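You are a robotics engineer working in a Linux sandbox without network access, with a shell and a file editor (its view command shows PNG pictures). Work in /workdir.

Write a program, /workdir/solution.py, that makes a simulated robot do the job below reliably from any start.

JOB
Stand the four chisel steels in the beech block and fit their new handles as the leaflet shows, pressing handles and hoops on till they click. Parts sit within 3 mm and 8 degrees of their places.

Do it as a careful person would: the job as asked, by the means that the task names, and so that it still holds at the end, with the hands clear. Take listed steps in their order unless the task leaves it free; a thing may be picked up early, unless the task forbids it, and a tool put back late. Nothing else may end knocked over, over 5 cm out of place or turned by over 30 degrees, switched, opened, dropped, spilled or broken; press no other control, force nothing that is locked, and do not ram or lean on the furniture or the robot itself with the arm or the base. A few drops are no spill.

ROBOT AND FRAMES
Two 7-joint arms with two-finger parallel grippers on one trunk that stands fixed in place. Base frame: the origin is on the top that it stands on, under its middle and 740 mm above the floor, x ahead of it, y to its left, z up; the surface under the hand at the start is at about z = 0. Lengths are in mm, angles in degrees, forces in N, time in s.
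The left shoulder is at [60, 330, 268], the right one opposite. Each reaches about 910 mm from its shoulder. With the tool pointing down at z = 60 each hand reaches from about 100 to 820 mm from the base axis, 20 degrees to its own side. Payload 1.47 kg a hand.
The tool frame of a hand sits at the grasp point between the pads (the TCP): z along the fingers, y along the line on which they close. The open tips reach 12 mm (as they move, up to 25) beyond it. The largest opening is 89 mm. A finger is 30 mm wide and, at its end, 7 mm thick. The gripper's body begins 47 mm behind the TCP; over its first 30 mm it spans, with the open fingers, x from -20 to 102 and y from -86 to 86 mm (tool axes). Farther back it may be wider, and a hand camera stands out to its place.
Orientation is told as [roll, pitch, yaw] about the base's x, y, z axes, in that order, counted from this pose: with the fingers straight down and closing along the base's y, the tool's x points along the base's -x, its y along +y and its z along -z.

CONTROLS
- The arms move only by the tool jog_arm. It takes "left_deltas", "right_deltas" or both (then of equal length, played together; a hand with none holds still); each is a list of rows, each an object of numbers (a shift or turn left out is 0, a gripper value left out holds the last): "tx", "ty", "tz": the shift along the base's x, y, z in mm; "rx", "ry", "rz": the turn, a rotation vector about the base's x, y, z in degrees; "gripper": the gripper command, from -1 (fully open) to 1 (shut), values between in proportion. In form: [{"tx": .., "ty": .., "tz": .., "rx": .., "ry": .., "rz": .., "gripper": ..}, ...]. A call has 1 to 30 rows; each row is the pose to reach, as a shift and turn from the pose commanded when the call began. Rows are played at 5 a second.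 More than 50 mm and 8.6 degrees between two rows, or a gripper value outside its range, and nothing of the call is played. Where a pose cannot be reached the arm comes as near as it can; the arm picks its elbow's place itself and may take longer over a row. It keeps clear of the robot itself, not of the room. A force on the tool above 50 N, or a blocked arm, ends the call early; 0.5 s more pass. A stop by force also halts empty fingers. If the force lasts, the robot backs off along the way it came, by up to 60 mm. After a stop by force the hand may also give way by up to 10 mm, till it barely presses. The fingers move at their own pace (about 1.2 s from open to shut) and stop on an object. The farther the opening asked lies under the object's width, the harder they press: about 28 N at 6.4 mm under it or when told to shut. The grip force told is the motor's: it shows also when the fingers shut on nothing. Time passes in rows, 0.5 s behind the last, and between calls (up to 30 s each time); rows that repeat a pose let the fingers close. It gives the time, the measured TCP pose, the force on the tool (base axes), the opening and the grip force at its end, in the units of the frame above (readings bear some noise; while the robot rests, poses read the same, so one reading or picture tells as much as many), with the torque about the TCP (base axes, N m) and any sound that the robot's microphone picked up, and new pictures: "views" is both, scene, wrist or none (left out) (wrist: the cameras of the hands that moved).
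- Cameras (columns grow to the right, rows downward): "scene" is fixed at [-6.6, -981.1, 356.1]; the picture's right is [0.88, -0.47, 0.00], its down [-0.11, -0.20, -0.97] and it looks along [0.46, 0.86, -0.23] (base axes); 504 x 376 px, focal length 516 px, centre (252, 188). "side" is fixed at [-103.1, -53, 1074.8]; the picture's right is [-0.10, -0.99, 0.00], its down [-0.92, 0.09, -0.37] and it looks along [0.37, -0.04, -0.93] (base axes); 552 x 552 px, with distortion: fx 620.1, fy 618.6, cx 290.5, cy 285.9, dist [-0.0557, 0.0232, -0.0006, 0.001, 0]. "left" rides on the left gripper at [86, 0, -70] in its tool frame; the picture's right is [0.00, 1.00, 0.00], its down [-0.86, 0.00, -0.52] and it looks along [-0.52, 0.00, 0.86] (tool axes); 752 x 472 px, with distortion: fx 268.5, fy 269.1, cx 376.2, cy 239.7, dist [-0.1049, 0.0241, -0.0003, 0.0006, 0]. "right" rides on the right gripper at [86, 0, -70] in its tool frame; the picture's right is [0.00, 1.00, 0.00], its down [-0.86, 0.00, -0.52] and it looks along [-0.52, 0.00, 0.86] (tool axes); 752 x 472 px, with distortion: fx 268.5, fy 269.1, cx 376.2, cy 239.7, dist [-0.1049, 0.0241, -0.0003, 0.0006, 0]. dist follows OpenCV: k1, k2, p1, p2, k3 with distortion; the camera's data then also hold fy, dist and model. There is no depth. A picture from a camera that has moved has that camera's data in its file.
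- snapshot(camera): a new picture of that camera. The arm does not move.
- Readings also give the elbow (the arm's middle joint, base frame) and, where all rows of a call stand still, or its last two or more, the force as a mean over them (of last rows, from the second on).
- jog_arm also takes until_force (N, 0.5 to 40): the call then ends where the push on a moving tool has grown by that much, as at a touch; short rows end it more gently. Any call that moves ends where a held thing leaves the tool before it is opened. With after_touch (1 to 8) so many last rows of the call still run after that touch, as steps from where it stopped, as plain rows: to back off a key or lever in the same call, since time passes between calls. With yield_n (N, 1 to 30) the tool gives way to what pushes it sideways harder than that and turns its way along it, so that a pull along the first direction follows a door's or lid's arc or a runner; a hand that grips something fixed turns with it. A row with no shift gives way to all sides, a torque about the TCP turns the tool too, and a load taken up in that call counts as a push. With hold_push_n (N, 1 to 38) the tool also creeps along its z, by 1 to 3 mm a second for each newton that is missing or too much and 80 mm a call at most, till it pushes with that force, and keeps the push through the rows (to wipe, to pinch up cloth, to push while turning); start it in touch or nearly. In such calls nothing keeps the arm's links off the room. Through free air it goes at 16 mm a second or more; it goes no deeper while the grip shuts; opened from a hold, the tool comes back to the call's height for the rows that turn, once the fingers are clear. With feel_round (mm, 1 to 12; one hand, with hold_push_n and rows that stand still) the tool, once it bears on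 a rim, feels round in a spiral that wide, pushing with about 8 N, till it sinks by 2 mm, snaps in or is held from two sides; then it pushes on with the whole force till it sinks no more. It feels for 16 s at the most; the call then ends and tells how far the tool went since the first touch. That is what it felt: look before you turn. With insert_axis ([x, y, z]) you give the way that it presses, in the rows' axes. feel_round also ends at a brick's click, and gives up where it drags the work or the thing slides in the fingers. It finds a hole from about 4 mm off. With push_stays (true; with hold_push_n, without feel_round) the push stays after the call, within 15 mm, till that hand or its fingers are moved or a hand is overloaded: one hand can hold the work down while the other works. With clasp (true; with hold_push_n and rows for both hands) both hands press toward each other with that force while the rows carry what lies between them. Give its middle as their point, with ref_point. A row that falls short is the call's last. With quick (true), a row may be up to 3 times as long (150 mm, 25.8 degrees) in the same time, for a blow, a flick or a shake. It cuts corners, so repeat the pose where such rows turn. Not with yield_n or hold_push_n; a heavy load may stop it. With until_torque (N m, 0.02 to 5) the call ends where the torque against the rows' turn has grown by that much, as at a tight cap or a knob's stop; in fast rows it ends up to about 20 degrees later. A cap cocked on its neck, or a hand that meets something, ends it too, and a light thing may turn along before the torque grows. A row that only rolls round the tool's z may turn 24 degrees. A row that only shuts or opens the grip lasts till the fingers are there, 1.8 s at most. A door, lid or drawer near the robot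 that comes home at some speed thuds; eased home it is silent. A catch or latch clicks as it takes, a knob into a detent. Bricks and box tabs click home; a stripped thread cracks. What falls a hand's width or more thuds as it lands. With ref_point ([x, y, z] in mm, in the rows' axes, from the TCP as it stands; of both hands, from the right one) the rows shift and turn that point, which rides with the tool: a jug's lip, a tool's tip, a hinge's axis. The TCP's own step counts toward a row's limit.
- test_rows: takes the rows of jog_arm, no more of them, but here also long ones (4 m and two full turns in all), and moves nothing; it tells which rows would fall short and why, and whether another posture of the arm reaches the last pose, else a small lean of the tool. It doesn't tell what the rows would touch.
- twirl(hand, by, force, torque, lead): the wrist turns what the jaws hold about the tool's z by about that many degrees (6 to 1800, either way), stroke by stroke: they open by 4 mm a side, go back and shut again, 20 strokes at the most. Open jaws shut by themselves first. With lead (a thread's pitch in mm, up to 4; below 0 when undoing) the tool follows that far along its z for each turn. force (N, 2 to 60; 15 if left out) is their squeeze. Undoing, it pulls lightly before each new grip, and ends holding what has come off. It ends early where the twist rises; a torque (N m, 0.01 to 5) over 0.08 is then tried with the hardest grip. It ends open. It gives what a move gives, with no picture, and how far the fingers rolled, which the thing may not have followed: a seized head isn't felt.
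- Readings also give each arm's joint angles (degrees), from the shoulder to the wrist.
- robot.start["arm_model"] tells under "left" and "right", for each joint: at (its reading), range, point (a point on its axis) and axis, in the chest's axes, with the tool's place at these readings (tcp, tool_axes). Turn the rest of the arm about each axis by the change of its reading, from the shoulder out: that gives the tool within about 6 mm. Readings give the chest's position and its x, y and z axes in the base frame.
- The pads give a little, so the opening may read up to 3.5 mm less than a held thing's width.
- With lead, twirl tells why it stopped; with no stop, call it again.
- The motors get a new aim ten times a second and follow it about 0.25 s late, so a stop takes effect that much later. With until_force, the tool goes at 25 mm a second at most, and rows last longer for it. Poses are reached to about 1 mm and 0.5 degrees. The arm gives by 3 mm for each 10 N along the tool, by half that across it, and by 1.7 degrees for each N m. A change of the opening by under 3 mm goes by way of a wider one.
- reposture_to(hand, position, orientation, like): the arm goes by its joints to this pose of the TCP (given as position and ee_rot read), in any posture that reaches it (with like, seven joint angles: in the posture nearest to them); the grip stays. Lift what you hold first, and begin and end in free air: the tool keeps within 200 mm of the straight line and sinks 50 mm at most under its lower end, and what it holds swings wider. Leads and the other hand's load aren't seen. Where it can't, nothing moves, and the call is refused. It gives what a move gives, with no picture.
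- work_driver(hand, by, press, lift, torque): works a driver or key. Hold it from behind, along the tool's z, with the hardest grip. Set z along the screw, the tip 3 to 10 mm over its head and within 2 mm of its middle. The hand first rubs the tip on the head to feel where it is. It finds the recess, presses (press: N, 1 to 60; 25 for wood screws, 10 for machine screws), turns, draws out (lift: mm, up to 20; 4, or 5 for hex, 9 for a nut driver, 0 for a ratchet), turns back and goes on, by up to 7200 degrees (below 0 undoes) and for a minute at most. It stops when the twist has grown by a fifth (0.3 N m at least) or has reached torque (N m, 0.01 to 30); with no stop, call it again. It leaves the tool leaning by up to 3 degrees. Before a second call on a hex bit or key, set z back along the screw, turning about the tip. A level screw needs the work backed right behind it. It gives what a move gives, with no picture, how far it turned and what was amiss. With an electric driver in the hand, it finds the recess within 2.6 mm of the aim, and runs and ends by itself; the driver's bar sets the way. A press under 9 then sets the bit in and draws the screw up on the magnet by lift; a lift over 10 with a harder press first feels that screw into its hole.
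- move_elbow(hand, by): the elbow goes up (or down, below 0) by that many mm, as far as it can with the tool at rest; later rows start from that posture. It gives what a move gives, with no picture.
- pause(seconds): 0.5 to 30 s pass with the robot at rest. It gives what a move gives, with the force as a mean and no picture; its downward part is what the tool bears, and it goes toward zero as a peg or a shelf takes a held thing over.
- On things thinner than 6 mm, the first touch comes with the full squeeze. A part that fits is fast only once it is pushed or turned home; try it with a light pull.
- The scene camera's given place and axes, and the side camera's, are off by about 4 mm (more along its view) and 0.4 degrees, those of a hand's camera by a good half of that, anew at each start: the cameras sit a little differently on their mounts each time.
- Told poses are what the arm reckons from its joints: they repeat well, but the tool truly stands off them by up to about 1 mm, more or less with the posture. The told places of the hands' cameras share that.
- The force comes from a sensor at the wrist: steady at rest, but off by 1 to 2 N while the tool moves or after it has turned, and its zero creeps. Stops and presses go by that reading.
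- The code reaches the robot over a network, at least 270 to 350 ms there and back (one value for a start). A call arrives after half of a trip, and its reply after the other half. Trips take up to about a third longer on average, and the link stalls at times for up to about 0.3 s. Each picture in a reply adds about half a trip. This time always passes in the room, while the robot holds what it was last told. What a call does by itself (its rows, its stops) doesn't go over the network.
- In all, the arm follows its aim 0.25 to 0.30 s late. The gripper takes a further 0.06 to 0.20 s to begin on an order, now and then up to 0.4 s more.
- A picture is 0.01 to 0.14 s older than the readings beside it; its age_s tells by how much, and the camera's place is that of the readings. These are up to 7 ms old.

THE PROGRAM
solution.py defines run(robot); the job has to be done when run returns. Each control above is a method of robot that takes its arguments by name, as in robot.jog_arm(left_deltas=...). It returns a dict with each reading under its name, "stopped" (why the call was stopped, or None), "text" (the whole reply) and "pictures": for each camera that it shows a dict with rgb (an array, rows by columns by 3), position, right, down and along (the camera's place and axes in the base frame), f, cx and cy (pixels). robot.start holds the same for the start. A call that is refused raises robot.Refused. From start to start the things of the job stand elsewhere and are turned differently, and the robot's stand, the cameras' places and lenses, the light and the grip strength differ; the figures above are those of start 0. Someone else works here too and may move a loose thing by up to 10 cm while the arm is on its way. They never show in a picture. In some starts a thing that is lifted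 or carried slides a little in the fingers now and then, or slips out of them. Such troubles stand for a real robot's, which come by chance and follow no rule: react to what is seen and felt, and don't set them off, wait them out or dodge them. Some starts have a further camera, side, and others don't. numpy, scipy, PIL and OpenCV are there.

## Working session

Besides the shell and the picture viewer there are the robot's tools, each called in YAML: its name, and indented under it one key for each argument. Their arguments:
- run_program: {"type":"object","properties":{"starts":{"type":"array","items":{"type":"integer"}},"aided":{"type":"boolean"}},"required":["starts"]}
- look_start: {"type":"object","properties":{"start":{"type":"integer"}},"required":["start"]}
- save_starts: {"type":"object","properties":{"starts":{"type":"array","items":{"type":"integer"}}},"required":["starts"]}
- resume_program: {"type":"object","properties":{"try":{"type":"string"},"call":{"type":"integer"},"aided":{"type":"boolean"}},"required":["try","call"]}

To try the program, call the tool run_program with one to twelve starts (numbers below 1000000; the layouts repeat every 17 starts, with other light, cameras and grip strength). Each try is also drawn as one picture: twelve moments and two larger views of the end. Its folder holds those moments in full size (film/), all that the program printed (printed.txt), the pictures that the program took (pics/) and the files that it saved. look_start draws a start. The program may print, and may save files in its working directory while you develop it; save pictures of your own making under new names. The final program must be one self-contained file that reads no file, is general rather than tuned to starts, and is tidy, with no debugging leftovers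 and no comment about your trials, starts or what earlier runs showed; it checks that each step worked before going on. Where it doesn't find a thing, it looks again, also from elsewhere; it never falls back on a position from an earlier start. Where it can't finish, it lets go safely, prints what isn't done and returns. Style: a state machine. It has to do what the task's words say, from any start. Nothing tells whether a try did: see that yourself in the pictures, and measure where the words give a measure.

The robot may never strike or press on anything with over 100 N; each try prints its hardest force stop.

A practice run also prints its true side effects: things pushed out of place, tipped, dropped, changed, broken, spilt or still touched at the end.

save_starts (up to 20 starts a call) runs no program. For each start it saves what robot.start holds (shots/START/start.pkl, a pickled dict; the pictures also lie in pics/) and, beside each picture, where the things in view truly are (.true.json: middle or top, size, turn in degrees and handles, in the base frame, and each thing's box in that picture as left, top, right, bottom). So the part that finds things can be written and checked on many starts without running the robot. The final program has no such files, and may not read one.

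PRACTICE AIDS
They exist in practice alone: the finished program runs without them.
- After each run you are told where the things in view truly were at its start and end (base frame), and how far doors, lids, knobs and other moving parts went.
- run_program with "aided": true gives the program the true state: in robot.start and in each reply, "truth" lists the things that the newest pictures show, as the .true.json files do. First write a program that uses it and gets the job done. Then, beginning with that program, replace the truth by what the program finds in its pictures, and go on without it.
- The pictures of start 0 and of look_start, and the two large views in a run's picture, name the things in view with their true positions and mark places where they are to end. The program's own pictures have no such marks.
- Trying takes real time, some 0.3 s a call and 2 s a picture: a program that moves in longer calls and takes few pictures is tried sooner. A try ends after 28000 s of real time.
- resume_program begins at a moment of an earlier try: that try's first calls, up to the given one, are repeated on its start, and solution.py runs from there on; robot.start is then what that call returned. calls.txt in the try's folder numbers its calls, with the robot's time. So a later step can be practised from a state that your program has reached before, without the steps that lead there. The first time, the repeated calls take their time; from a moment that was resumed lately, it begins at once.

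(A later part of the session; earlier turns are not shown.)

```bash
cd /workdir; cat src/f_bench.py src/g_mover.py
```

```text
# ---------------------------------------------------------------- the bench

class Relief:
    """Height map of what stands on the bench."""

    CELL, CORNER, SIZE = 2.0, np.array([-200.0, -900.0]), (500, 900)

    def __init__(self, points, ground=None):
        self.heights = np.zeros(self.SIZE, np.float32) if ground is None else ground.heights.copy()
        np.maximum.at(self.heights, self.cells(points), points[:, 2].astype(np.float32))
        self._widened = {0: self.heights}

    def cells(self, points):
        index = np.round((points[..., :2] - self.CORNER) / self.CELL).astype(int)
        return np.clip(index[..., 0], 0, self.SIZE[0] - 1), np.clip(index[..., 1], 0, self.SIZE[1] - 1)

    def height(self, points, margin=0):
        """The greatest height within a margin round each point."""
        if margin not in self._widened:
            size = 2 * round(margin / self.CELL) + 1
            disc = cv2.getStructuringElement(cv2.MORPH_ELLIPSE, (size, size))
            self._widened[margin] = cv2.dilate(self.heights, disc if size > 3 else None)
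        return self._widened[margin][self.cells(points)]

    def overlap(self, points, margin):
        """How far each set of points has to rise to keep the margin; below 0 when it is clear."""
        return (self.height(points, margin) + 0.75 * margin - points[..., 2]).max(-1, initial=-np.inf)

    def hides(self, points, eye):
        sight = eye - points
        sight /= length(sight)[..., None]
        probes = points[..., None, :] + np.geomspace(4, 200, 26)[:, None] * sight[..., None, :]
        return ((self.height(probes) > probes[..., 2] + 3) & (probes[..., 2] < eye[..., None, 2])).any(-1)


def slab(xs, ys, height):
    points = np.stack(np.meshgrid(spaced(*xs, 1.4), spaced(*ys, 1.4), [height]), -1)
    return points.reshape(-1, 3)


def post(x, y, radius, height):
    points = slab((-radius, radius), (-radius, radius), height)
    return points[length(points[:, :2]) <= radius + 0.1] + (x, y, 0)


def robot_and_room():
    """The mast, the arms' feet and the back wall."""
    return np.vstack([post(0, 0, 52, 60), slab((-100, 80), (-31, 31), 110), slab((-100, 20), (-20, 20), 300),
                      slab((-150, -10), (-40, 40), 700), slab((725, 800), (-900, 900), 700)]
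                     + [post(60, y, *size) for y in (330, -330) for size in ((67, 14), (50, 200))])


def leaflet(ys):
    """The leaning leaflet, from the middle of the board."""
    points = slab((205, 400), ys, 0.0)
    points[:, 2] = np.minimum(8 + 1.65 * (points[:, 0] - 205), 265)
    return points


def board_fittings():
    """The board with its racks and pegs."""
    return np.vstack([slab((-120, 180), (-390, 390), BOARD_TOP), leaflet((-215, 235)),
                      slab((41, 69), (205, 345), RACK_TOP), slab((121, 149), (205, 345), RACK_TOP)]
                     + [post(x, y, 3, 22) for x, y in grid((-80, -18), (230, 300))]
                     + [post(x, y, 9.5, 18) for x, y in grid((-80, -18), (-230, -300))]
                     + [post(x, y, 3, 48) for x, y in grid((52, 132), (-240, -320))])


def block_top():
    return np.vstack([slab((-48, 48), (-158, 158), 18), slab((-32, 32), (-148, 148), BLOCK_TOP)])


def unknown_bench():
    """What may stand anywhere on the bench before it has been seen."""
    return np.vstack([slab((100, 725), (-620, 620), 170), leaflet((-420, 420)) + (270, 0, 0),
                      slab((600, 725), (-420, 420), 265)])


LIKELY, SURE = 0.38, 0.52


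class Bench:
    """What is known of the bench: the block, the board and the parts, and how to find them in pictures."""

    TILE = 48

    def __init__(self):
        self.room = Relief(robot_and_room())
        self.fixed = Relief(unknown_bench(), self.room)
        self.block = self.board = None
        self.parts = []

    def relief(self, without=()):
        points = [part.points for part in self.parts if part not in without]
        return Relief(np.vstack(points + [np.zeros((0, 3))]), self.fixed)

    def settle(self, block, board):
        self.block, self.board = block, board
        self.fixed = Relief(np.vstack([placed(board, board_fittings()), placed(block, block_top())]), self.room)

    def floor(self, points):
        local = placed(inverse(self.board), points)
        return BOARD_TOP * (np.abs(local[..., :2] - (30, 0)) < (150, 390)).all(-1)

    def tile_offsets(self, step):
        return grid(*[np.arange(0, self.TILE, step) - (self.TILE - step) / 2] * 2)

    def find_block(self, views):
        """Find the block and the board, and calibrate the cameras on them; gives a score."""
        offsets, best, pose = self.tile_offsets(4), -1, None
        fields = {view: view.edge_field(3) for view in views}
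        for x, y in grid(np.arange(200, 450, self.TILE), np.arange(-288, 289, self.TILE)):
            poses = shift(x, y) @ turn(z=spaced(-15, 15, 2.5))
            seeing = sorted(views, key=lambda view: -view.sees(placed(poses[6], grid([0], SLOT_Y, [70]))).sum())
            scores = sum(match(view, fields[view], BLOCK, poses, offsets) for view in seeing[:3])
            if scores.max() > best:
                best, (index, offset) = scores.max(), np.unravel_index(scores.argmax(), scores.shape)
                pose = shift(*offsets[offset]) @ poses[index]
        self.settle(pose, pose)
        self.settle(*calibrate(views, [BLOCK, BOARD], [pose, pose], self.fixed.hides))
        return refine(BLOCK, self.block, views, self.block, [0.1] * 6, self.fixed.hides, 1)[1]

    def best_views(self, part, views, relief, count=4):
        points = part.points[::29]
        shown = np.array([np.mean(view.sees(points) & ~relief.hides(points, view.eye)) for view in views])
        worth = shown * (shown > 0.3) * np.array([view.scale(part.pose) for view in views]) ** 2
        return [views[index] for index in np.argsort(worth)[::-1][:count] if worth[index] > 0]

    def fit(self, part, views, relief, reach=6.0):
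        """Correct a loose part's pose, and which way round it is, from pictures."""
        frame, fits = shift(*part.middle), []
        for pose in (part.pose, part.turned_over()):
            spread = [4, 4, 4] + [12 if part.kind.is_ring else 5] * 3
            pose, score = refine(part.kind.shape, pose, views, frame, spread, relief.hides, reach)
            off_level = min(lean(pose), 180 - lean(pose))
            if part.kind.is_ring and off_level < 12:
                middle = Part(part.kind, pose).middle
                pose = shift(*middle) @ turn(y=180 * (lean(pose) > 90)) @ shift(z=-part.kind.height / 2)
                pose, score = refine(part.kind.shape, pose, views, frame, [2, 2, 2, 0.01, 0.01, 0.01],
                                     relief.hides, 2)
            fits.append((pose, score))
            if score < LIKELY - 0.15:
                break
        part.pose, part.score = max(fits, key=lambda fit: fit[1])
        return part.score

    def could_rest(self, part, slack):
        """Whether a part lies on the bench, neither in the air nor deep in something."""
        points = part.points[::5]
        gaps = points[:, 2] - self.fixed.height(points)
        buried = np.mean(gaps < -slack) > 0.15 or part.middle[2] < self.fixed.height(part.middle, 6) - slack
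        return gaps.min() < slack and not buried

    def find_racked(self, views):
        """Add the steels that stand in the racks."""
        for kind, (x, y) in zip(STEELS, RACK_SLOTS):
            part = Part(kind, self.board @ shift(x, y, RACK_FOOT))
            seeing = self.best_views(part, views, self.fixed)
            if seeing and self.fit(part, seeing, self.fixed, 3) > LIKELY:
                self.parts.append(part)
            self.debug2 = getattr(self, "debug2", []) + [round(part.score, 2)]

    def glance(self, views, fields, tile):
        """The views that show a tile best, their weights, and the edges and warmth that they show there."""
        spots = np.c_[tile + self.tile_offsets(3), np.zeros(256)]
        spots[:, 2] = self.floor(spots) + 8
        weights = np.array([view.sees(spots) * (300 / length(spots - view.eye)) ** 4 for view in views])
        order = np.argsort(-weights.mean(1))[:6]
        weights = np.array([weights[index] * ~self.fixed.hides(spots, views[index].eye) for index in order])
        best = np.argsort(-weights.mean(1))[:4]
        views, weights = [views[index] for index in order[best]], weights[best]
        weights *= (self.fixed.height(spots) < 30) / (weights.sum(0) + 0.1)
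        edges, warmth = 0, 0
        for view, weight in zip(views, weights):
            pixels = view.project(spots)
            levels = LOG_LEVELS[sample(view.rgb, pixels)]
            edges += weight * length(sample(fields[view], pixels))
            warmth += weight * (levels[:, 0] - levels[:, 2])
        return views, weights, edges, warmth

    def search(self, wanted, views, xs, ys):
        """Look for so many parts of each kind in an area, and add what is found."""
        axes = [np.arange(low, high + self.TILE, self.TILE) for low, high in (xs, ys)]
        known = [(BLOCK, self.block), (BOARD, self.board)] + [(part.kind.shape, part.pose) for part in self.parts]
        for view, (shape, pose) in itertools.product(views, known):
            view.explain(shape, pose, self.fixed.hides)
        fields = {view: view.edge_field(1.5) for view in views}
        glances = [self.glance(views, fields, tile) for tile in grid(*axes)]
        edges, warmth = (np.block([[glances[row * len(axes[1]) + column][item].reshape(16, 16)
                                    for column in range(len(axes[1]))] for row in range(len(axes[0]))])
                         for item in (2, 3))
        edges, warmth, found = cv2.blur(edges, (13, 13)), cv2.blur(warmth, (5, 5)), []
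        for kind, count in wanted.items():
            promising = (edges > (0.11 if kind.is_steel else 0.2)) & kind.has_warmth(warmth)
            promising = promising.reshape(len(axes[0]), 16, len(axes[1]), 16).swapaxes(1, 2).reshape(-1, 256)
            if kind.is_steel:
                promising &= grid(range(16), range(16)).sum(1) % 2 == 0
            fields = {view: view.edge_field(1.5) for view in views}
            hits = [hit for tile, glance, cells in zip(grid(*axes), glances, promising) if cells.any()
                    for hit in self.scan(kind, tile, *glance[:2], fields, cells)]
            for part in self.confirm(distinct(hits, 9), views, count):
                found.append(part)
                self.parts.append(part)
                for view in views:
                    view.explain(kind.shape, part.pose, self.fixed.hides)
        return found

    def confirm(self, hits, views, count):
        """Fit the likeliest hits closely, until there are enough good ones."""
        relief, good, tries = self.relief(), [], 0
        for part in hits:
            if tries == 36 or sum(other.score > SURE for other in good) >= count:
                break
            if self.could_rest(part, 8) and not any(part.meets(other) for other in self.parts + good
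                                                    if other.score > SURE):
                tries += 1
                seeing = self.best_views(part, views, relief)
                if len(seeing) > 1 and self.fit(part, seeing, relief) > LIKELY and self.could_rest(part, 5):
                    colour = part.colour(seeing)
                    if part.kind.has_warmth(colour[0] - colour[2]):
                        good.append(part)
        kept = []
        for part in distinct(good, 9):
            if len(kept) < count and not any(part.meets(other) for other in self.parts + kept):
                kept.append(part)
        self.debug = getattr(self, "debug", []) + [(tries, good)]
        return kept

    def scan(self, kind, tile, views, weights, fields, cells):
        """The best matches of a kind in some cells of a tile."""
        reach = (kind.height + self.TILE) / 2 + 6
        floors = np.unique(self.floor(np.c_[tile + grid(*[(-reach, 0, reach)] * 2), np.zeros(9)]))
        poses, offsets = shift(*tile) @ kind.rest_poses(floors), self.tile_offsets(3)[cells]
        scores = np.zeros((len(poses), len(offsets)))
        for view, weight in zip(views, weights[:, cells]):
            if weight.max() > 0.12:
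                scores += weight * match(view, fields[view], kind.shape, poses, offsets)
        best = np.argsort(-scores.max(0))[:24]
        return distinct([Part(kind, shift(*offsets[cell]) @ poses[scores[:, cell].argmax()], scores[:, cell].max())
                         for cell in best], 9)


def distinct(parts, distance):
    """The parts by falling score, without those that lie near a better one."""
    parts = sorted(parts, key=lambda part: -part.score)
    middles, kept = np.array([part.middle for part in parts]), []
    for index, middle in enumerate(middles):
        if (length(middles[kept] - middle) > distance).all():
            kept.append(index)
    return [parts[index] for index in kept]


# ---------------------------------------------------------------- moving

TRAVEL_HEIGHT, TRAVEL_MARGIN = 150, 18


def upper_hull(heights):
    """The lowest concave curve that passes over evenly spaced heights."""
    heights = heights.copy()
    for first in range(len(heights) - 2):
        slope = ((heights[first + 1:] - heights[first]) / np.arange(1, len(heights) - first)).max()
        heights[first + 1] = heights[first] + slope
    return heights


def between(first, second, step=45.0, angle=8.0):
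    """Poses along the straight way from one pose (left out) to another."""
    offset, vector = origin(second) - origin(first), rotation_vector(second @ inverse(first))
    count = max(1, int(np.ceil(max(length(offset) / step, length(vector) / angle))))
    share = np.arange(1, count + 1)[:, None] / count
    return shift(*(share * offset + origin(first)).T) @ turn(*(share * vector).T) @ shift(*-origin(first)) @ first


def raised(pose, height):
    return shift(z=height) @ pose


class Mover:
    """Drives the robot and keeps the arms' readings up to date."""

    def __init__(self, robot):
        self.robot = robot
        self.arms = [Arm(name, robot.start) for name in ("left", "right")]

    def call(self, control, **arguments):
        try:
            reply = getattr(self.robot, control)(**arguments)
        except self.robot.Refused as refusal:
            raise Setback(f"{control} was refused: {refusal}") from refusal
        for arm in self.arms:
            arm.read(reply)
        return reply

    @staticmethod
    def rows(start, poses, opening=None):
        steps = np.c_[origin(poses) - origin(start), rotation_vector(poses @ inverse(start))]
        grip = {} if opening is None else {"gripper": float(np.clip(1 - opening / 44.5, -1, 1))}
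        return [dict(zip(("tx", "ty", "tz", "rx", "ry", "rz"), step), **grip) for step in steps.tolist()]

    def jog(self, arm, poses, opening=None, **options):
        """One call along a few poses; gives the reply, also where it ended early."""
        return self.call("jog_arm", **{arm.name + "_deltas": self.rows(arm.tool, poses, opening)}, **options)

    def follow(self, arm, poses, opening=None, look=False):
        """Go through free air along any number of poses; with look, gives a view from the last."""
        poses = np.concatenate([poses, poses[[-1, -1]]])
        while len(poses):
            turned = length(rotation_vector(poses[:30] @ inverse(arm.tool))) > 160
            count = turned.argmax() if turned.any() else len(turned)
            batch, poses = poses[:count], poses[count:]
            reply = self.jog(arm, batch, opening, views="wrist" if look and not len(poses) else "none")
            if reply["stopped"]:
                raise Setback(f"the {arm.name} arm was stopped: {reply['stopped']}")
            miss = inverse(batch[-1]) @ arm.tool
            if length(origin(miss)) > 4 or length(rotation_vector(miss)) > 2:
                raise Setback(f"the {arm.name} arm fell short of its goal")
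        return View(reply["pictures"][arm.name], arm) if look else None

    def slide(self, arm, goal, opening=None, look=False, step=30.0):
        return self.follow(arm, between(arm.tool, goal, step), opening, look)

    def route(self, arm, goal, relief):
        """Poses that lead up, over what is in the way, and down to the goal."""
        start, end = arm.polar(arm.tool[None], arm.joints[6])[0], arm.polar(goal[None])[0]
        share = np.linspace(0, 1, 41)
        hand = np.vstack([points[::3] for points in hand_points(89)] + [arm.load[::9]])
        for bulge in (0, 40, -40, 90, -90, 160):
            polar = start + share[:, None] * (end - start)
            polar[:, 1] += bulge * np.sin(np.pi * share)
            needed = polar[:, 2] + relief.overlap(placed(arm.tools_at(polar), hand), TRAVEL_MARGIN)
            far = length(origin(goal) - origin(arm.tool)) > 150
            polar[:, 2] = upper_hull(np.maximum(polar[:, 2], np.maximum(needed, far * TRAVEL_HEIGHT)))
            tools = arm.tools_at(polar)
            joints, strain = arm.postures(tools[4:-4:2], arm.joints[6] * (1 - share[4:-4:2]))
            if np.isfinite(strain).all() and (relief.overlap(arm.link_points(joints), 12) < 0).all():
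                steps = np.maximum(length(np.diff(origin(tools), axis=0)) / 44,
                                   length(rotation_vector(tools[1:] @ inverse(tools[:-1]))) / 7.5)
                spent = np.r_[0, np.cumsum(steps + 1e-6)]
                stops = spaced(0, spent[-1], 1)[1:]
                across = arm.tools_at(np.stack([np.interp(stops, spent, column) for column in polar.T], 1))
                up = [between(arm.tool, tools[0]), tools[:1]] if polar[0, 2] > start[2] + 1 else []
                down = [tools[-1:], between(tools[-1], goal, 30)] if polar[-1, 2] > end[2] + 1 else []
                return np.concatenate(up + [across] + down)
        raise Setback(f"no way found for the {arm.name} arm")

    def travel(self, arm, goal, relief, opening=None, look=False):
        """Bring one arm to a pose, with the other one out of the way."""
        for other in self.arms:
            if other is not arm:
                self.park(other, relief)
        view = self.follow(arm, self.route(arm, goal, relief), opening, look)
        self.lift_elbow(arm)
        return view

    def lift_elbow(self, arm):
        """Bring a sagging elbow up to where the planner reckons with it."""
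        planned, strain = arm.postures(arm.tool[None], arm.joints[6])
        elbows = arm.forward(np.array([planned[0], arm.joints]))[1][:, 3, 2]
        if np.isfinite(strain[0]) and elbows[0] - elbows[1] > 20:
            self.call("move_elbow", hand=arm.name, by=float(elbows[0] - elbows[1]))

    def park(self, arm, relief):
        spot = arm.tools_at(np.array([[58.0 * arm.side, 370, 400, 0, 0, 110 * arm.side]]))[0]
        if length(origin(spot) - origin(arm.tool)) > 20:
            self.follow(arm, self.route(arm, spot, relief))
```

```bash
cd /workdir; cat dev/off.py dev/truth.py dev/t_find.py dev/build.sh; cat solution.py
```

```text
"""offline helpers"""
import sys; sys.path.insert(0,'/workdir'); sys.path.insert(0,'/workdir/dev')
import json,glob,os,pickle,time
import numpy as np, cv2
import main as M
from main import *
from rect import vstack,hstack
from mont import mont
np.set_printoptions(precision=2,suppress=True,linewidth=160)
CAM=np.eye(4); CAM[:3,:3]=np.array([[0,1,0],[-.8563,0,-.5164],[-.5164,0,.8563]]).T; CAM[:3,3]=[86,0,-70]
class FakeArm:
    def __init__(s,name): s.name=name; s.mount=np.eye(4); s.width=88.9; s.tool=None
def loadview(fn,arms,width=88.9):
    p=json.load(open(fn[:-4]+'.json')); p['rgb']=cv2.imread(fn)[:,:,::-1].copy()
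    arm=arms['left' if 'left' in os.path.basename(fn) else 'right']
    T=np.eye(4); u,_,v=np.linalg.svd(np.array([p['right'],p['down'],p['along']]).T); T[:3,:3]=u@v; T[:3,3]=p['position']
    arm.tool=T@inverse(CAM); arm.width=width
    v=View(p,arm); v.name=os.path.basename(fn); return v
def newarms(): return {h:FakeArm(h) for h in('left','right')}
def draw(v,items,box=None,s=4,gamma=.8,mask=False,hidden=None):
    """items: [(shape,pose)]"""
    O=[[i[0] for i in v.outline(sh,p[None])] for sh,p in items]
    if box is None:
        px=np.vstack([o[1] for o in O]); lo=np.maximum(px.min(0)-12,0).astype(int); hi=np.minimum(px.max(0)+12,[752,472]).astype(int); box=(*lo,*hi)
    x0,y0,x1,y1=box
    if x1<=x0 or y1<=y0: return np.zeros((4,4,3),np.uint8)
    im=v.rgb[y0:y1,x0:x1,::-1].copy()
    if mask: im[v.free[y0:y1,x0:x1]==0,2]=120
    im=(255*(cv2.resize(im,None,fx=s,fy=s,interpolation=cv2.INTER_CUBIC)/255.)**gamma).astype(np.uint8)
    for P,px,n,w in O:
        if hidden: w=w*~hidden(P,v.eye)
        for u in ((px[w>.2]-[x0,y0]+.5)*s-.5): cv2.circle(im,(int(u[0]*16),int(u[1]*16)),16 if s>2 else 8,(0,255,0),-1,cv2.LINE_AA,4)
    return im
def sheet(ims,W=1500):
    rows=[];row=[];w=0
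    for i in ims:
        if w+i.shape[1]>W and row: rows.append(hstack(row));row=[];w=0
        row.append(i);w+=i.shape[1]+2
    rows.append(hstack(row)); return vstack(rows)
from truth import layout
def rundir(s): return sorted(glob.glob(f'/workdir/runs/*_start{s}'))[0]
def survey(s):
    arms=newarms(); F=[f for f in sorted(glob.glob(rundir(s)+'/pics/*.png')) if ('left' in f or 'right' in f) and '/000_' not in f]
    return arms,[loadview(f,arms) for f in F]
def trueblock(s):
    t=[t for t in layout(s) if t['name'].startswith('narrow')][0]['centre']
    return np.array([335 if t[0]>450 else 285,t[1]-235.])
def show(im,name='/tmp/m.png'): cv2.imwrite(name,im)
def calibrated(s):
    arms,V=survey(s); tb=trueblock(s)
    b,bo=calibrate(V,[BLOCK,BOARD],[shift(*tb)]*2,Relief(placed(shift(*tb),np.vstack([board_fittings(),block_top()]))).hides)
    return arms,V,b,bo
def truepose(t,flip=False):
    """rough pose from a truth record"""
    n=t['name']; kind=FERRULE if 'ferr' in n else HOOP if 'hoop' in n else HANDLE if 'handle' in n else STEELS[['na','me','wi','br'].index(n[:2])]
    if t['tilt']<5: R=np.eye(4)
    else: R=turn(z=t['yaw']-90+180*flip)@turn(y=t['tilt'])
    return kind,shift(*t['centre'])@R@shift(z=-kind.height/2)
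def part_refine(kind,pose,V,hid,up,reaches=7):
    c=placed(pose,UP[None]*kind.height/2)[0]
    return refine(kind.shape,pose,V,shift(*c),[4,4,1,.2,.2,3] if up else [4,4,4,10,10,10],hid,reaches)
KINDS={k.name:k for k in STEELS+[FERRULE,HANDLE,HOOP]}
def known(s):
    arms,V=survey(s); B=Bench(); b,bo,parts,mounts=pickle.load(open(f'/workdir/dev/found{s}.pkl','rb'))
    for k in arms: arms[k].mount=mounts[k]
    for v in V: v.mask_gripper()
    B.settle(b,bo)
    for n,p,sc,col in parts: B.parts.append(Part(KINDS[n],p,sc)); B.parts[-1].colours=[col]
    return arms,V,B
import json,glob,pickle,numpy as np
def layout(s):
    """all true things for the layout of start s (union over saved starts)"""
    T={}
    for k in (s%17,s%17+17):
        for f in sorted(glob.glob(f'/workdir/shots/{k}/pics/*.true.json')):
            for t in json.load(open(f))['things']:
                key=None
                for kk,u in T.items():
                    if u['name']==t['name'] and np.linalg.norm(np.subtract(u['centre'],t['centre']))<6: key=kk
                if key is None: T[len(T)]=t
    return sorted(T.values(),key=lambda t:t['name'].split()[-1]+t['name'])
if __name__=='__main__':
    for s in range(17):
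        L=layout(s)
        print(s,len(L),' '.join('%s(%d,%d,%d%s)'%((t['name'][:2]+t['name'].split()[-1][:2].upper()),*t['centre'],'' if t['tilt']<5 else ' t%d y%d'%(t['tilt'],t['yaw'])) for t in L))
from off import *
for s in map(int,sys.argv[1:]):
    arms,V=survey(s); B=Bench(); B.find_block(V); L=layout(s); t=time.time(); B.find_racked(V)
    P=B.search({HANDLE:4,FERRULE:4,STEELS[3]:1,HOOP:4},V,(0,620),(-576,576))
    line=[s,'%.0fs'%(time.time()-t),np.array(B.debug2)]
    for (kind,nm),(tries,good) in zip(((HANDLE,'handle'),(FERRULE,'ferrule'),(STEELS[3],'broadest'),(HOOP,'hoop')),B.debug):
        T=[x for x in L if nm in x['name']]; C=np.array([x['centre'] for x in T]); o=[]; hit=set(); lo=1
        for p in [p for p in P if p.kind is kind]:
            d=length(C-p.middle); j=d.argmin()
            if d[j]<12:
                hit.add(j); lo=min(lo,p.score)
                if d[j]>3 or abs(lean(p.pose)-T[j]['tilt'])>4: o.append('(d%d %d/%d)'%(d[j],lean(p.pose),T[j]['tilt']))
            else: o.append('FALSE%.2f@%d,%d'%(p.score,*p.middle[:2]))
        fa=[p.score for p in good if length(C-p.middle).min()>12]
        line+=['|',nm[:3],tries,'%.2f'%lo,*(['f%.2f'%max(fa)] if fa else []),*o,*['MISS%s'%T[j]['centre'] for j in range(len(T)) if j not in hit]]
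    print(*line); pickle.dump((B.block,B.board,[(p.kind.name,p.pose,p.score,p.colour(B.best_views(p,V,B.fixed))) for p in B.parts],{k:a.mount for k,a in arms.items()}),open(f'/workdir/dev/found{s}.pkl','wb'))
#!/bin/bash
cd /workdir; cat src/[a-z]_*.py > main.py
import sys; sys.path.insert(0,'/workdir')
from main import *
SURVEY=[(400,130,0,0),(240,240,0,15),(360,480,75,0),(200,480,120,15),(240,160,105,0),(480,120,180,0),(480,320,180,0)]
def run(robot):
    m=Mover(robot); rel=Relief(unknown_bench(),Relief(robot_and_room()))
    out=[]
    for arm in m.arms:
        for x,y,yaw,pitch in SURVEY:
            goal=shift(x,arm.side*y,230)@turn(z=arm.side*yaw)@turn(y=pitch)@POINTING_DOWN
            try:
                m.travel(arm,goal,rel,look=True)
                j,s=arm.postures(goal[None])
                out.append(int(arm.joints[2]))
            except Setback as e: print(arm.name,x,y,e,arm.joints)
    print(out)
```

```bash
cd /workdir; python3 dev/truth.py; cat shots/0/pics/000_side.true.json | head -c 1500; ls runs; ls runs/014_start50; head -c 1500 runs/014_start50/calls.txt
```

```text
0 16 brFE(468,275,20) brFE(503,96,20) brFE(233,-12,20) brFE(166,217,8) asHA(351,-335,69) boHA(482,-314,69) stHA(158,-248,15 t88 y-92) waHA(259,-429,69) stHO(434,-87,18) stHO(523,-434,14 t40 y-63) stHO(323,-442,18) stHO(243,-140,18) brST(483,26,19 t86 y-176) meST(389,215,88) naST(469,135,88) wiST(469,215,88)
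1 16 brFE(314,557,8) brFE(200,133,20) brFE(379,509,20) brFE(397,153,20) asHA(123,-9,57) boHA(515,-101,57) stHA(459,-139,69) waHA(382,-140,69) stHO(90,-209,6) stHO(410,57,18) stHO(172,219,18) stHO(364,84,18) brST(458,86,19 t86 y-175) meST(339,465,88) naST(419,385,88) wiST(419,465,88)
2 16 brFE(423,69,20) brFE(462,177,20) brFE(562,328,8) brFE(231,63,20) asHA(458,-448,15 t87 y175) boHA(453,-257,69) stHA(565,-251,57) waHA(375,-249,69) stHO(414,-127,18) stHO(247,-43,18) stHO(523,-326,14 t42 y-21) stHO(208,-340,14 t43 y30) brST(506,377,17 t78 y-94) meST(389,315,88) naST(469,235,88) wiST(469,315,88)
3 16 brFE(526,243,14 t39 y-76) brFE(217,329,20) brFE(427,365,20) brFE(491,109,20) asHA(443,-261,69) boHA(218,-109,69) stHA(293,-238,69) waHA(472,-371,69) stHO(251,-444,6) stHO(398,-429,6 t180 y4) stHO(461,-85,18) stHO(463,-142,18) brST(249,96,20 t89 y-148) meST(389,315,88) naST(469,235,88) wiST(469,315,88)
4 16 brFE(388,358,20) brFE(466,17,20) brFE(340,263,20) brFE(235,259,20) asHA(220,-319,69) boHA(247,-133,69) stHA(232,-49,69) waHA(462,-74,69) stHO(339,-198,18) stHO(437,-376,18) stHO(445,-251,18) stHO(252,-397,14 t43 y73) brST(423,187,19 t86 y170) meST(389,315,88) naST(469,235,88) wiST(469,315,88)
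5 16 brFE(393,281,20) brFE(271,305,12 t90 y-1) brFE(288,92,20) brFE(171,44,8) asHA(157,-128,15 t89 y79) boHA(424,-391,69) stHA(430,-182,69) waHA(225,-481,69) stHO(249,-366,18) stHO(152,-225,6) stHO(470,-485,18) stHO(181,-311,6) brST(234,-37,16 t94 y-51) meST(389,215,88) naST(469,135,88) wiST(469,215,88)
6 16 brFE(263,346,20) brFE(251,-27,20) brFE(242,198,20) brFE(422,13,20) asHA(534,-252,57) boHA(496,-133,69) stHA(171,-171,57) waHA(433,-47,69) stHO(471,-340,18) stHO(182,-341,6 t180 y-85) stHO(244,-96,18) stHO(371,-220,18) brST(217,154,15 t90 y-123) meST(389,315,88) naST(469,235,88) wiST(469,315,88)
7 16 brFE(171,86,8) brFE(525,162,13 t45 y63) brFE(546,209,8) brFE(156,203,8) asHA(447,-117,69) boHA(464,-238,69) stHA(466,-59,69) waHA(463,-183,69) stHO(220,-146,18) stHO(414,-284,18) stHO(208,-309,14 t43 y36) stHO(244,-484,18) brST(502,301,10 t90 y-99) meST(389,215,88) naST(469,135,88) wiST(469,215,88)
8 16 brFE(201,386,20) brFE(517,371,8) brFE(340,417,20) brFE(420,216,20) asHA(139,66,57) boHA(413,-89,69) stHA(370,-198,69) waHA(452,-331,69) stHO(200,8,18) stHO(84,-210,6) stHO(334,-144,18) stHO(216,-348,14 t39 y32) brST(405,484,12 t93 y11) meST(339,365,88) naST(419,285,88) wiST(419,365,88)
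9 16 brFE(201,119,8) brFE(397,536,20) brFE(163,367,8) brFE(533,464,8) asHA(326,-194,69) boHA(432,136,69) stHA(329,-49,69) waHA(174,64,57) stHO(125,211,6) stHO(437,-295,6) stHO(229,68,18) stHO(412,-143,18) brST(434,217,21 t89 y133) meST(389,465,88) naST(469,385,88) wiST(469,465,88)
10 16 brFE(283,252,20) brFE(530,298,11 t90 y-53) brFE(344,165,20) brFE(227,-107,20) asHA(461,-72,69) boHA(531,-418,57) stHA(385,-371,69) waHA(486,-290,69) stHO(117,-199,6) stHO(336,-487,18) stHO(450,-471,18) stHO(418,-179,18) brST(457,272,19 t86 y70) meST(391,215,88) naST(471,135,88) wiST(471,215,88)
11 16 brFE(191,9,20) brFE(124,137,8) brFE(293,333,20) brFE(405,13,20) asHA(133,12,57) boHA(393,-143,69) stHA(393,-34,69) waHA(514,-297,57) stHO(271,-384,18) stHO(202,-343,18) stHO(173,-122,18) stHO(420,-433,6) brST(220,314,19 t86 y49) meST(339,315,88) naST(419,235,88) wiST(419,315,88)
12 16 brFE(169,424,8) brFE(179,149,8) brFE(448,505,8) brFE(512,319,20) asHA(226,79,69) boHA(442,-31,69) stHA(161,-179,57) waHA(470,81,69) stHO(256,-250,18) stHO(231,-81,18) stHO(141,82,6) stHO(204,29,13 t33 y-95) brST(441,238,19 t86 y36) meST(389,415,88) naST(469,335,88) wiST(469,415,88)
13 16 brFE(185,388,8) brFE(285,447,20) brFE(205,118,14 t42 y-52) brFE(445,112,20) asHA(510,-61,69) boHA(187,-103,57) stHA(175,82,19 t98 y-67) waHA(324,-311,57) stHO(223,-293,14 t40 y100) stHO(485,-242,18) stHO(330,-255,18) stHO(237,-20,18) brST(487,29,19 t86 y-27) meST(389,415,88) naST(469,335,88) wiST(469,415,88)
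14 17 beBL(285,-150,41) brFE(139,-60,8) brFE(268,251,13 t38 y-150) brFE(334,214,20) brFE(429,-159,20) asHA(368,-326,69) boHA(371,-176,69) stHA(371,-256,69) waHA(224,-527,69) stHO(107,-123,6) stHO(25,-441,6) stHO(456,-270,18) stHO(378,-119,18) brST(161,-141,15 t90 y-142) meST(339,165,88) naST(419,85,88) wiST(419,165,88)
15 16 brFE(175,50,8) brFE(166,225,8) brFE(332,138,20) brFE(201,285,8) asHA(220,-233,69) boHA(232,-434,69) stHA(500,45,69) waHA(573,-501,15 t88 y-81) stHO(508,-55,18) stHO(139,-103,6) stHO(235,8,18) stHO(328,-454,6) brST(318,277,21 t89 y-162) meST(389,265,88) naST(469,185,88) wiST(469,265,88)
16 16 brFE(278,430,20) brFE(399,161,20) brFE(248,324,20) brFE(130,88,8) asHA(281,-196,69) boHA(43,-96,15 t88 y139) stHA(380,-332,69) waHA(205,-323,27 t88 y96) stHO(158,2,14 t46 y-103) stHO(426,-64,18) stHO(379,115,18) stHO(556,-208,6) brST(569,433,7 t86 y-52) meST(339,365,88) naST(419,285,88) wiST(419,365,88)
{"time_s": 0.0, "things": [{"name": "narrow chisel steel", "centre": [469.0, 135.0, 88.0], "size": [19.0, 19.0, 144.0], "yaw": -90.0, "tilt": 1, "foot_top_z": [16.0, 160.0], "box": [144, 182, 161, 214]}, {"name": "brass ferrule", "centre": [468.0, 275.0, 20.0], "size": [23.0, 23.0, 16.0], "yaw": -151.0, "tilt": 0, "foot_top_z": [12.0, 28.0], "box": [81, 220, 96, 235]}, {"name": "medium chisel steel", "centre": [389.0, 215.0, 88.0], "size": [19.0, 19.0, 144.0], "yaw": -90.0, "tilt": 1, "foot_top_z": [16.0, 160.0], "box": [97, 228, 120, 257]}, {"name": "brass ferrule", "centre": [503.0, 96.0, 20.0], "size": [23.0, 23.0, 16.0], "yaw": 45.0, "tilt": 0, "foot_top_z": [12.0, 28.0], "box": [174, 196, 188, 211]}, {"name": "wide chisel steel", "centre": [469.0, 215.0, 88.0], "size": [22.0, 19.0, 144.0], "yaw": -90.0, "tilt": 1, "foot_top_z": [16.0, 160.0], "box": [106, 193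, 122, 219]}, {"name": "brass ferrule", "centre": [233.0, -12.0, 20.0], "size": [23.0, 23.0, 16.0], "yaw": -133.0, "tilt": 0, "foot_top_z": [12.0, 28.0], "box": [241, 323, 254, 338]}, {"name": "broadest chisel steel", "centre": [483.0, 26.0, 19.0], "size": [30.0, 19.0, 144.0], "yaw": -176.0, "tilt": 86, "foot_top_z": [4.0, 33.0], "box": [180, 198, 256, 218]}, {"name": "brass ferrule", "centre": [166.0, 217.0, 8.0], "size": [23.0, 23.0, 16.0], "yaw": -59.0, "tilt": 0, "foot_top_z": [0.0, 16.0], "box": [112, 374, 128, 389]}, {"name": "ash handle", "centre": [351.0, -335.0, 69.0], "size": [32.0, 32.0, 114.0], "yaw": -56002_start2
003_start0
004_start2
006_start4
007_start4
008_start4
009_start4
010_start10
011_start17
011_start18
011_start19
012_start19
013_start34
013_start35
013_start36
013_start37
013_start38
013_start39
013_start40
013_start41
013_start42
014_start43
014_start44
014_start45
014_start46
014_start47
014_start48
014_start49
014_start50
calls.txt
film
film.png
pics
printed.txt
solution.py
1 5.0 s jog_arm
2 6.6 s jog_arm
3 8.7 s jog_arm
4 11.1 s jog_arm
5 12.8 s move_elbow
6 16.3 s jog_arm
7 19.1 s jog_arm
8 20.7 s move_elbow
9 23.8 s jog_arm
10 25.6 s move_elbow
11 28.9 s jog_arm
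12 31.2 s jog_arm
13 34.9 s jog_arm
14 40.0 s jog_arm
15 41.7 s jog_arm
16 43.3 s move_elbow
17 45.5 s jog_arm
18 47.2 s move_elbow
19 50.6 s jog_arm
20 53.4 s jog_arm
21 55.1 s move_elbow
22 58.2 s jog_arm
23 60.0 s move_elbow
24 63.3 s jog_arm
25 65.7 s jog_arm
```

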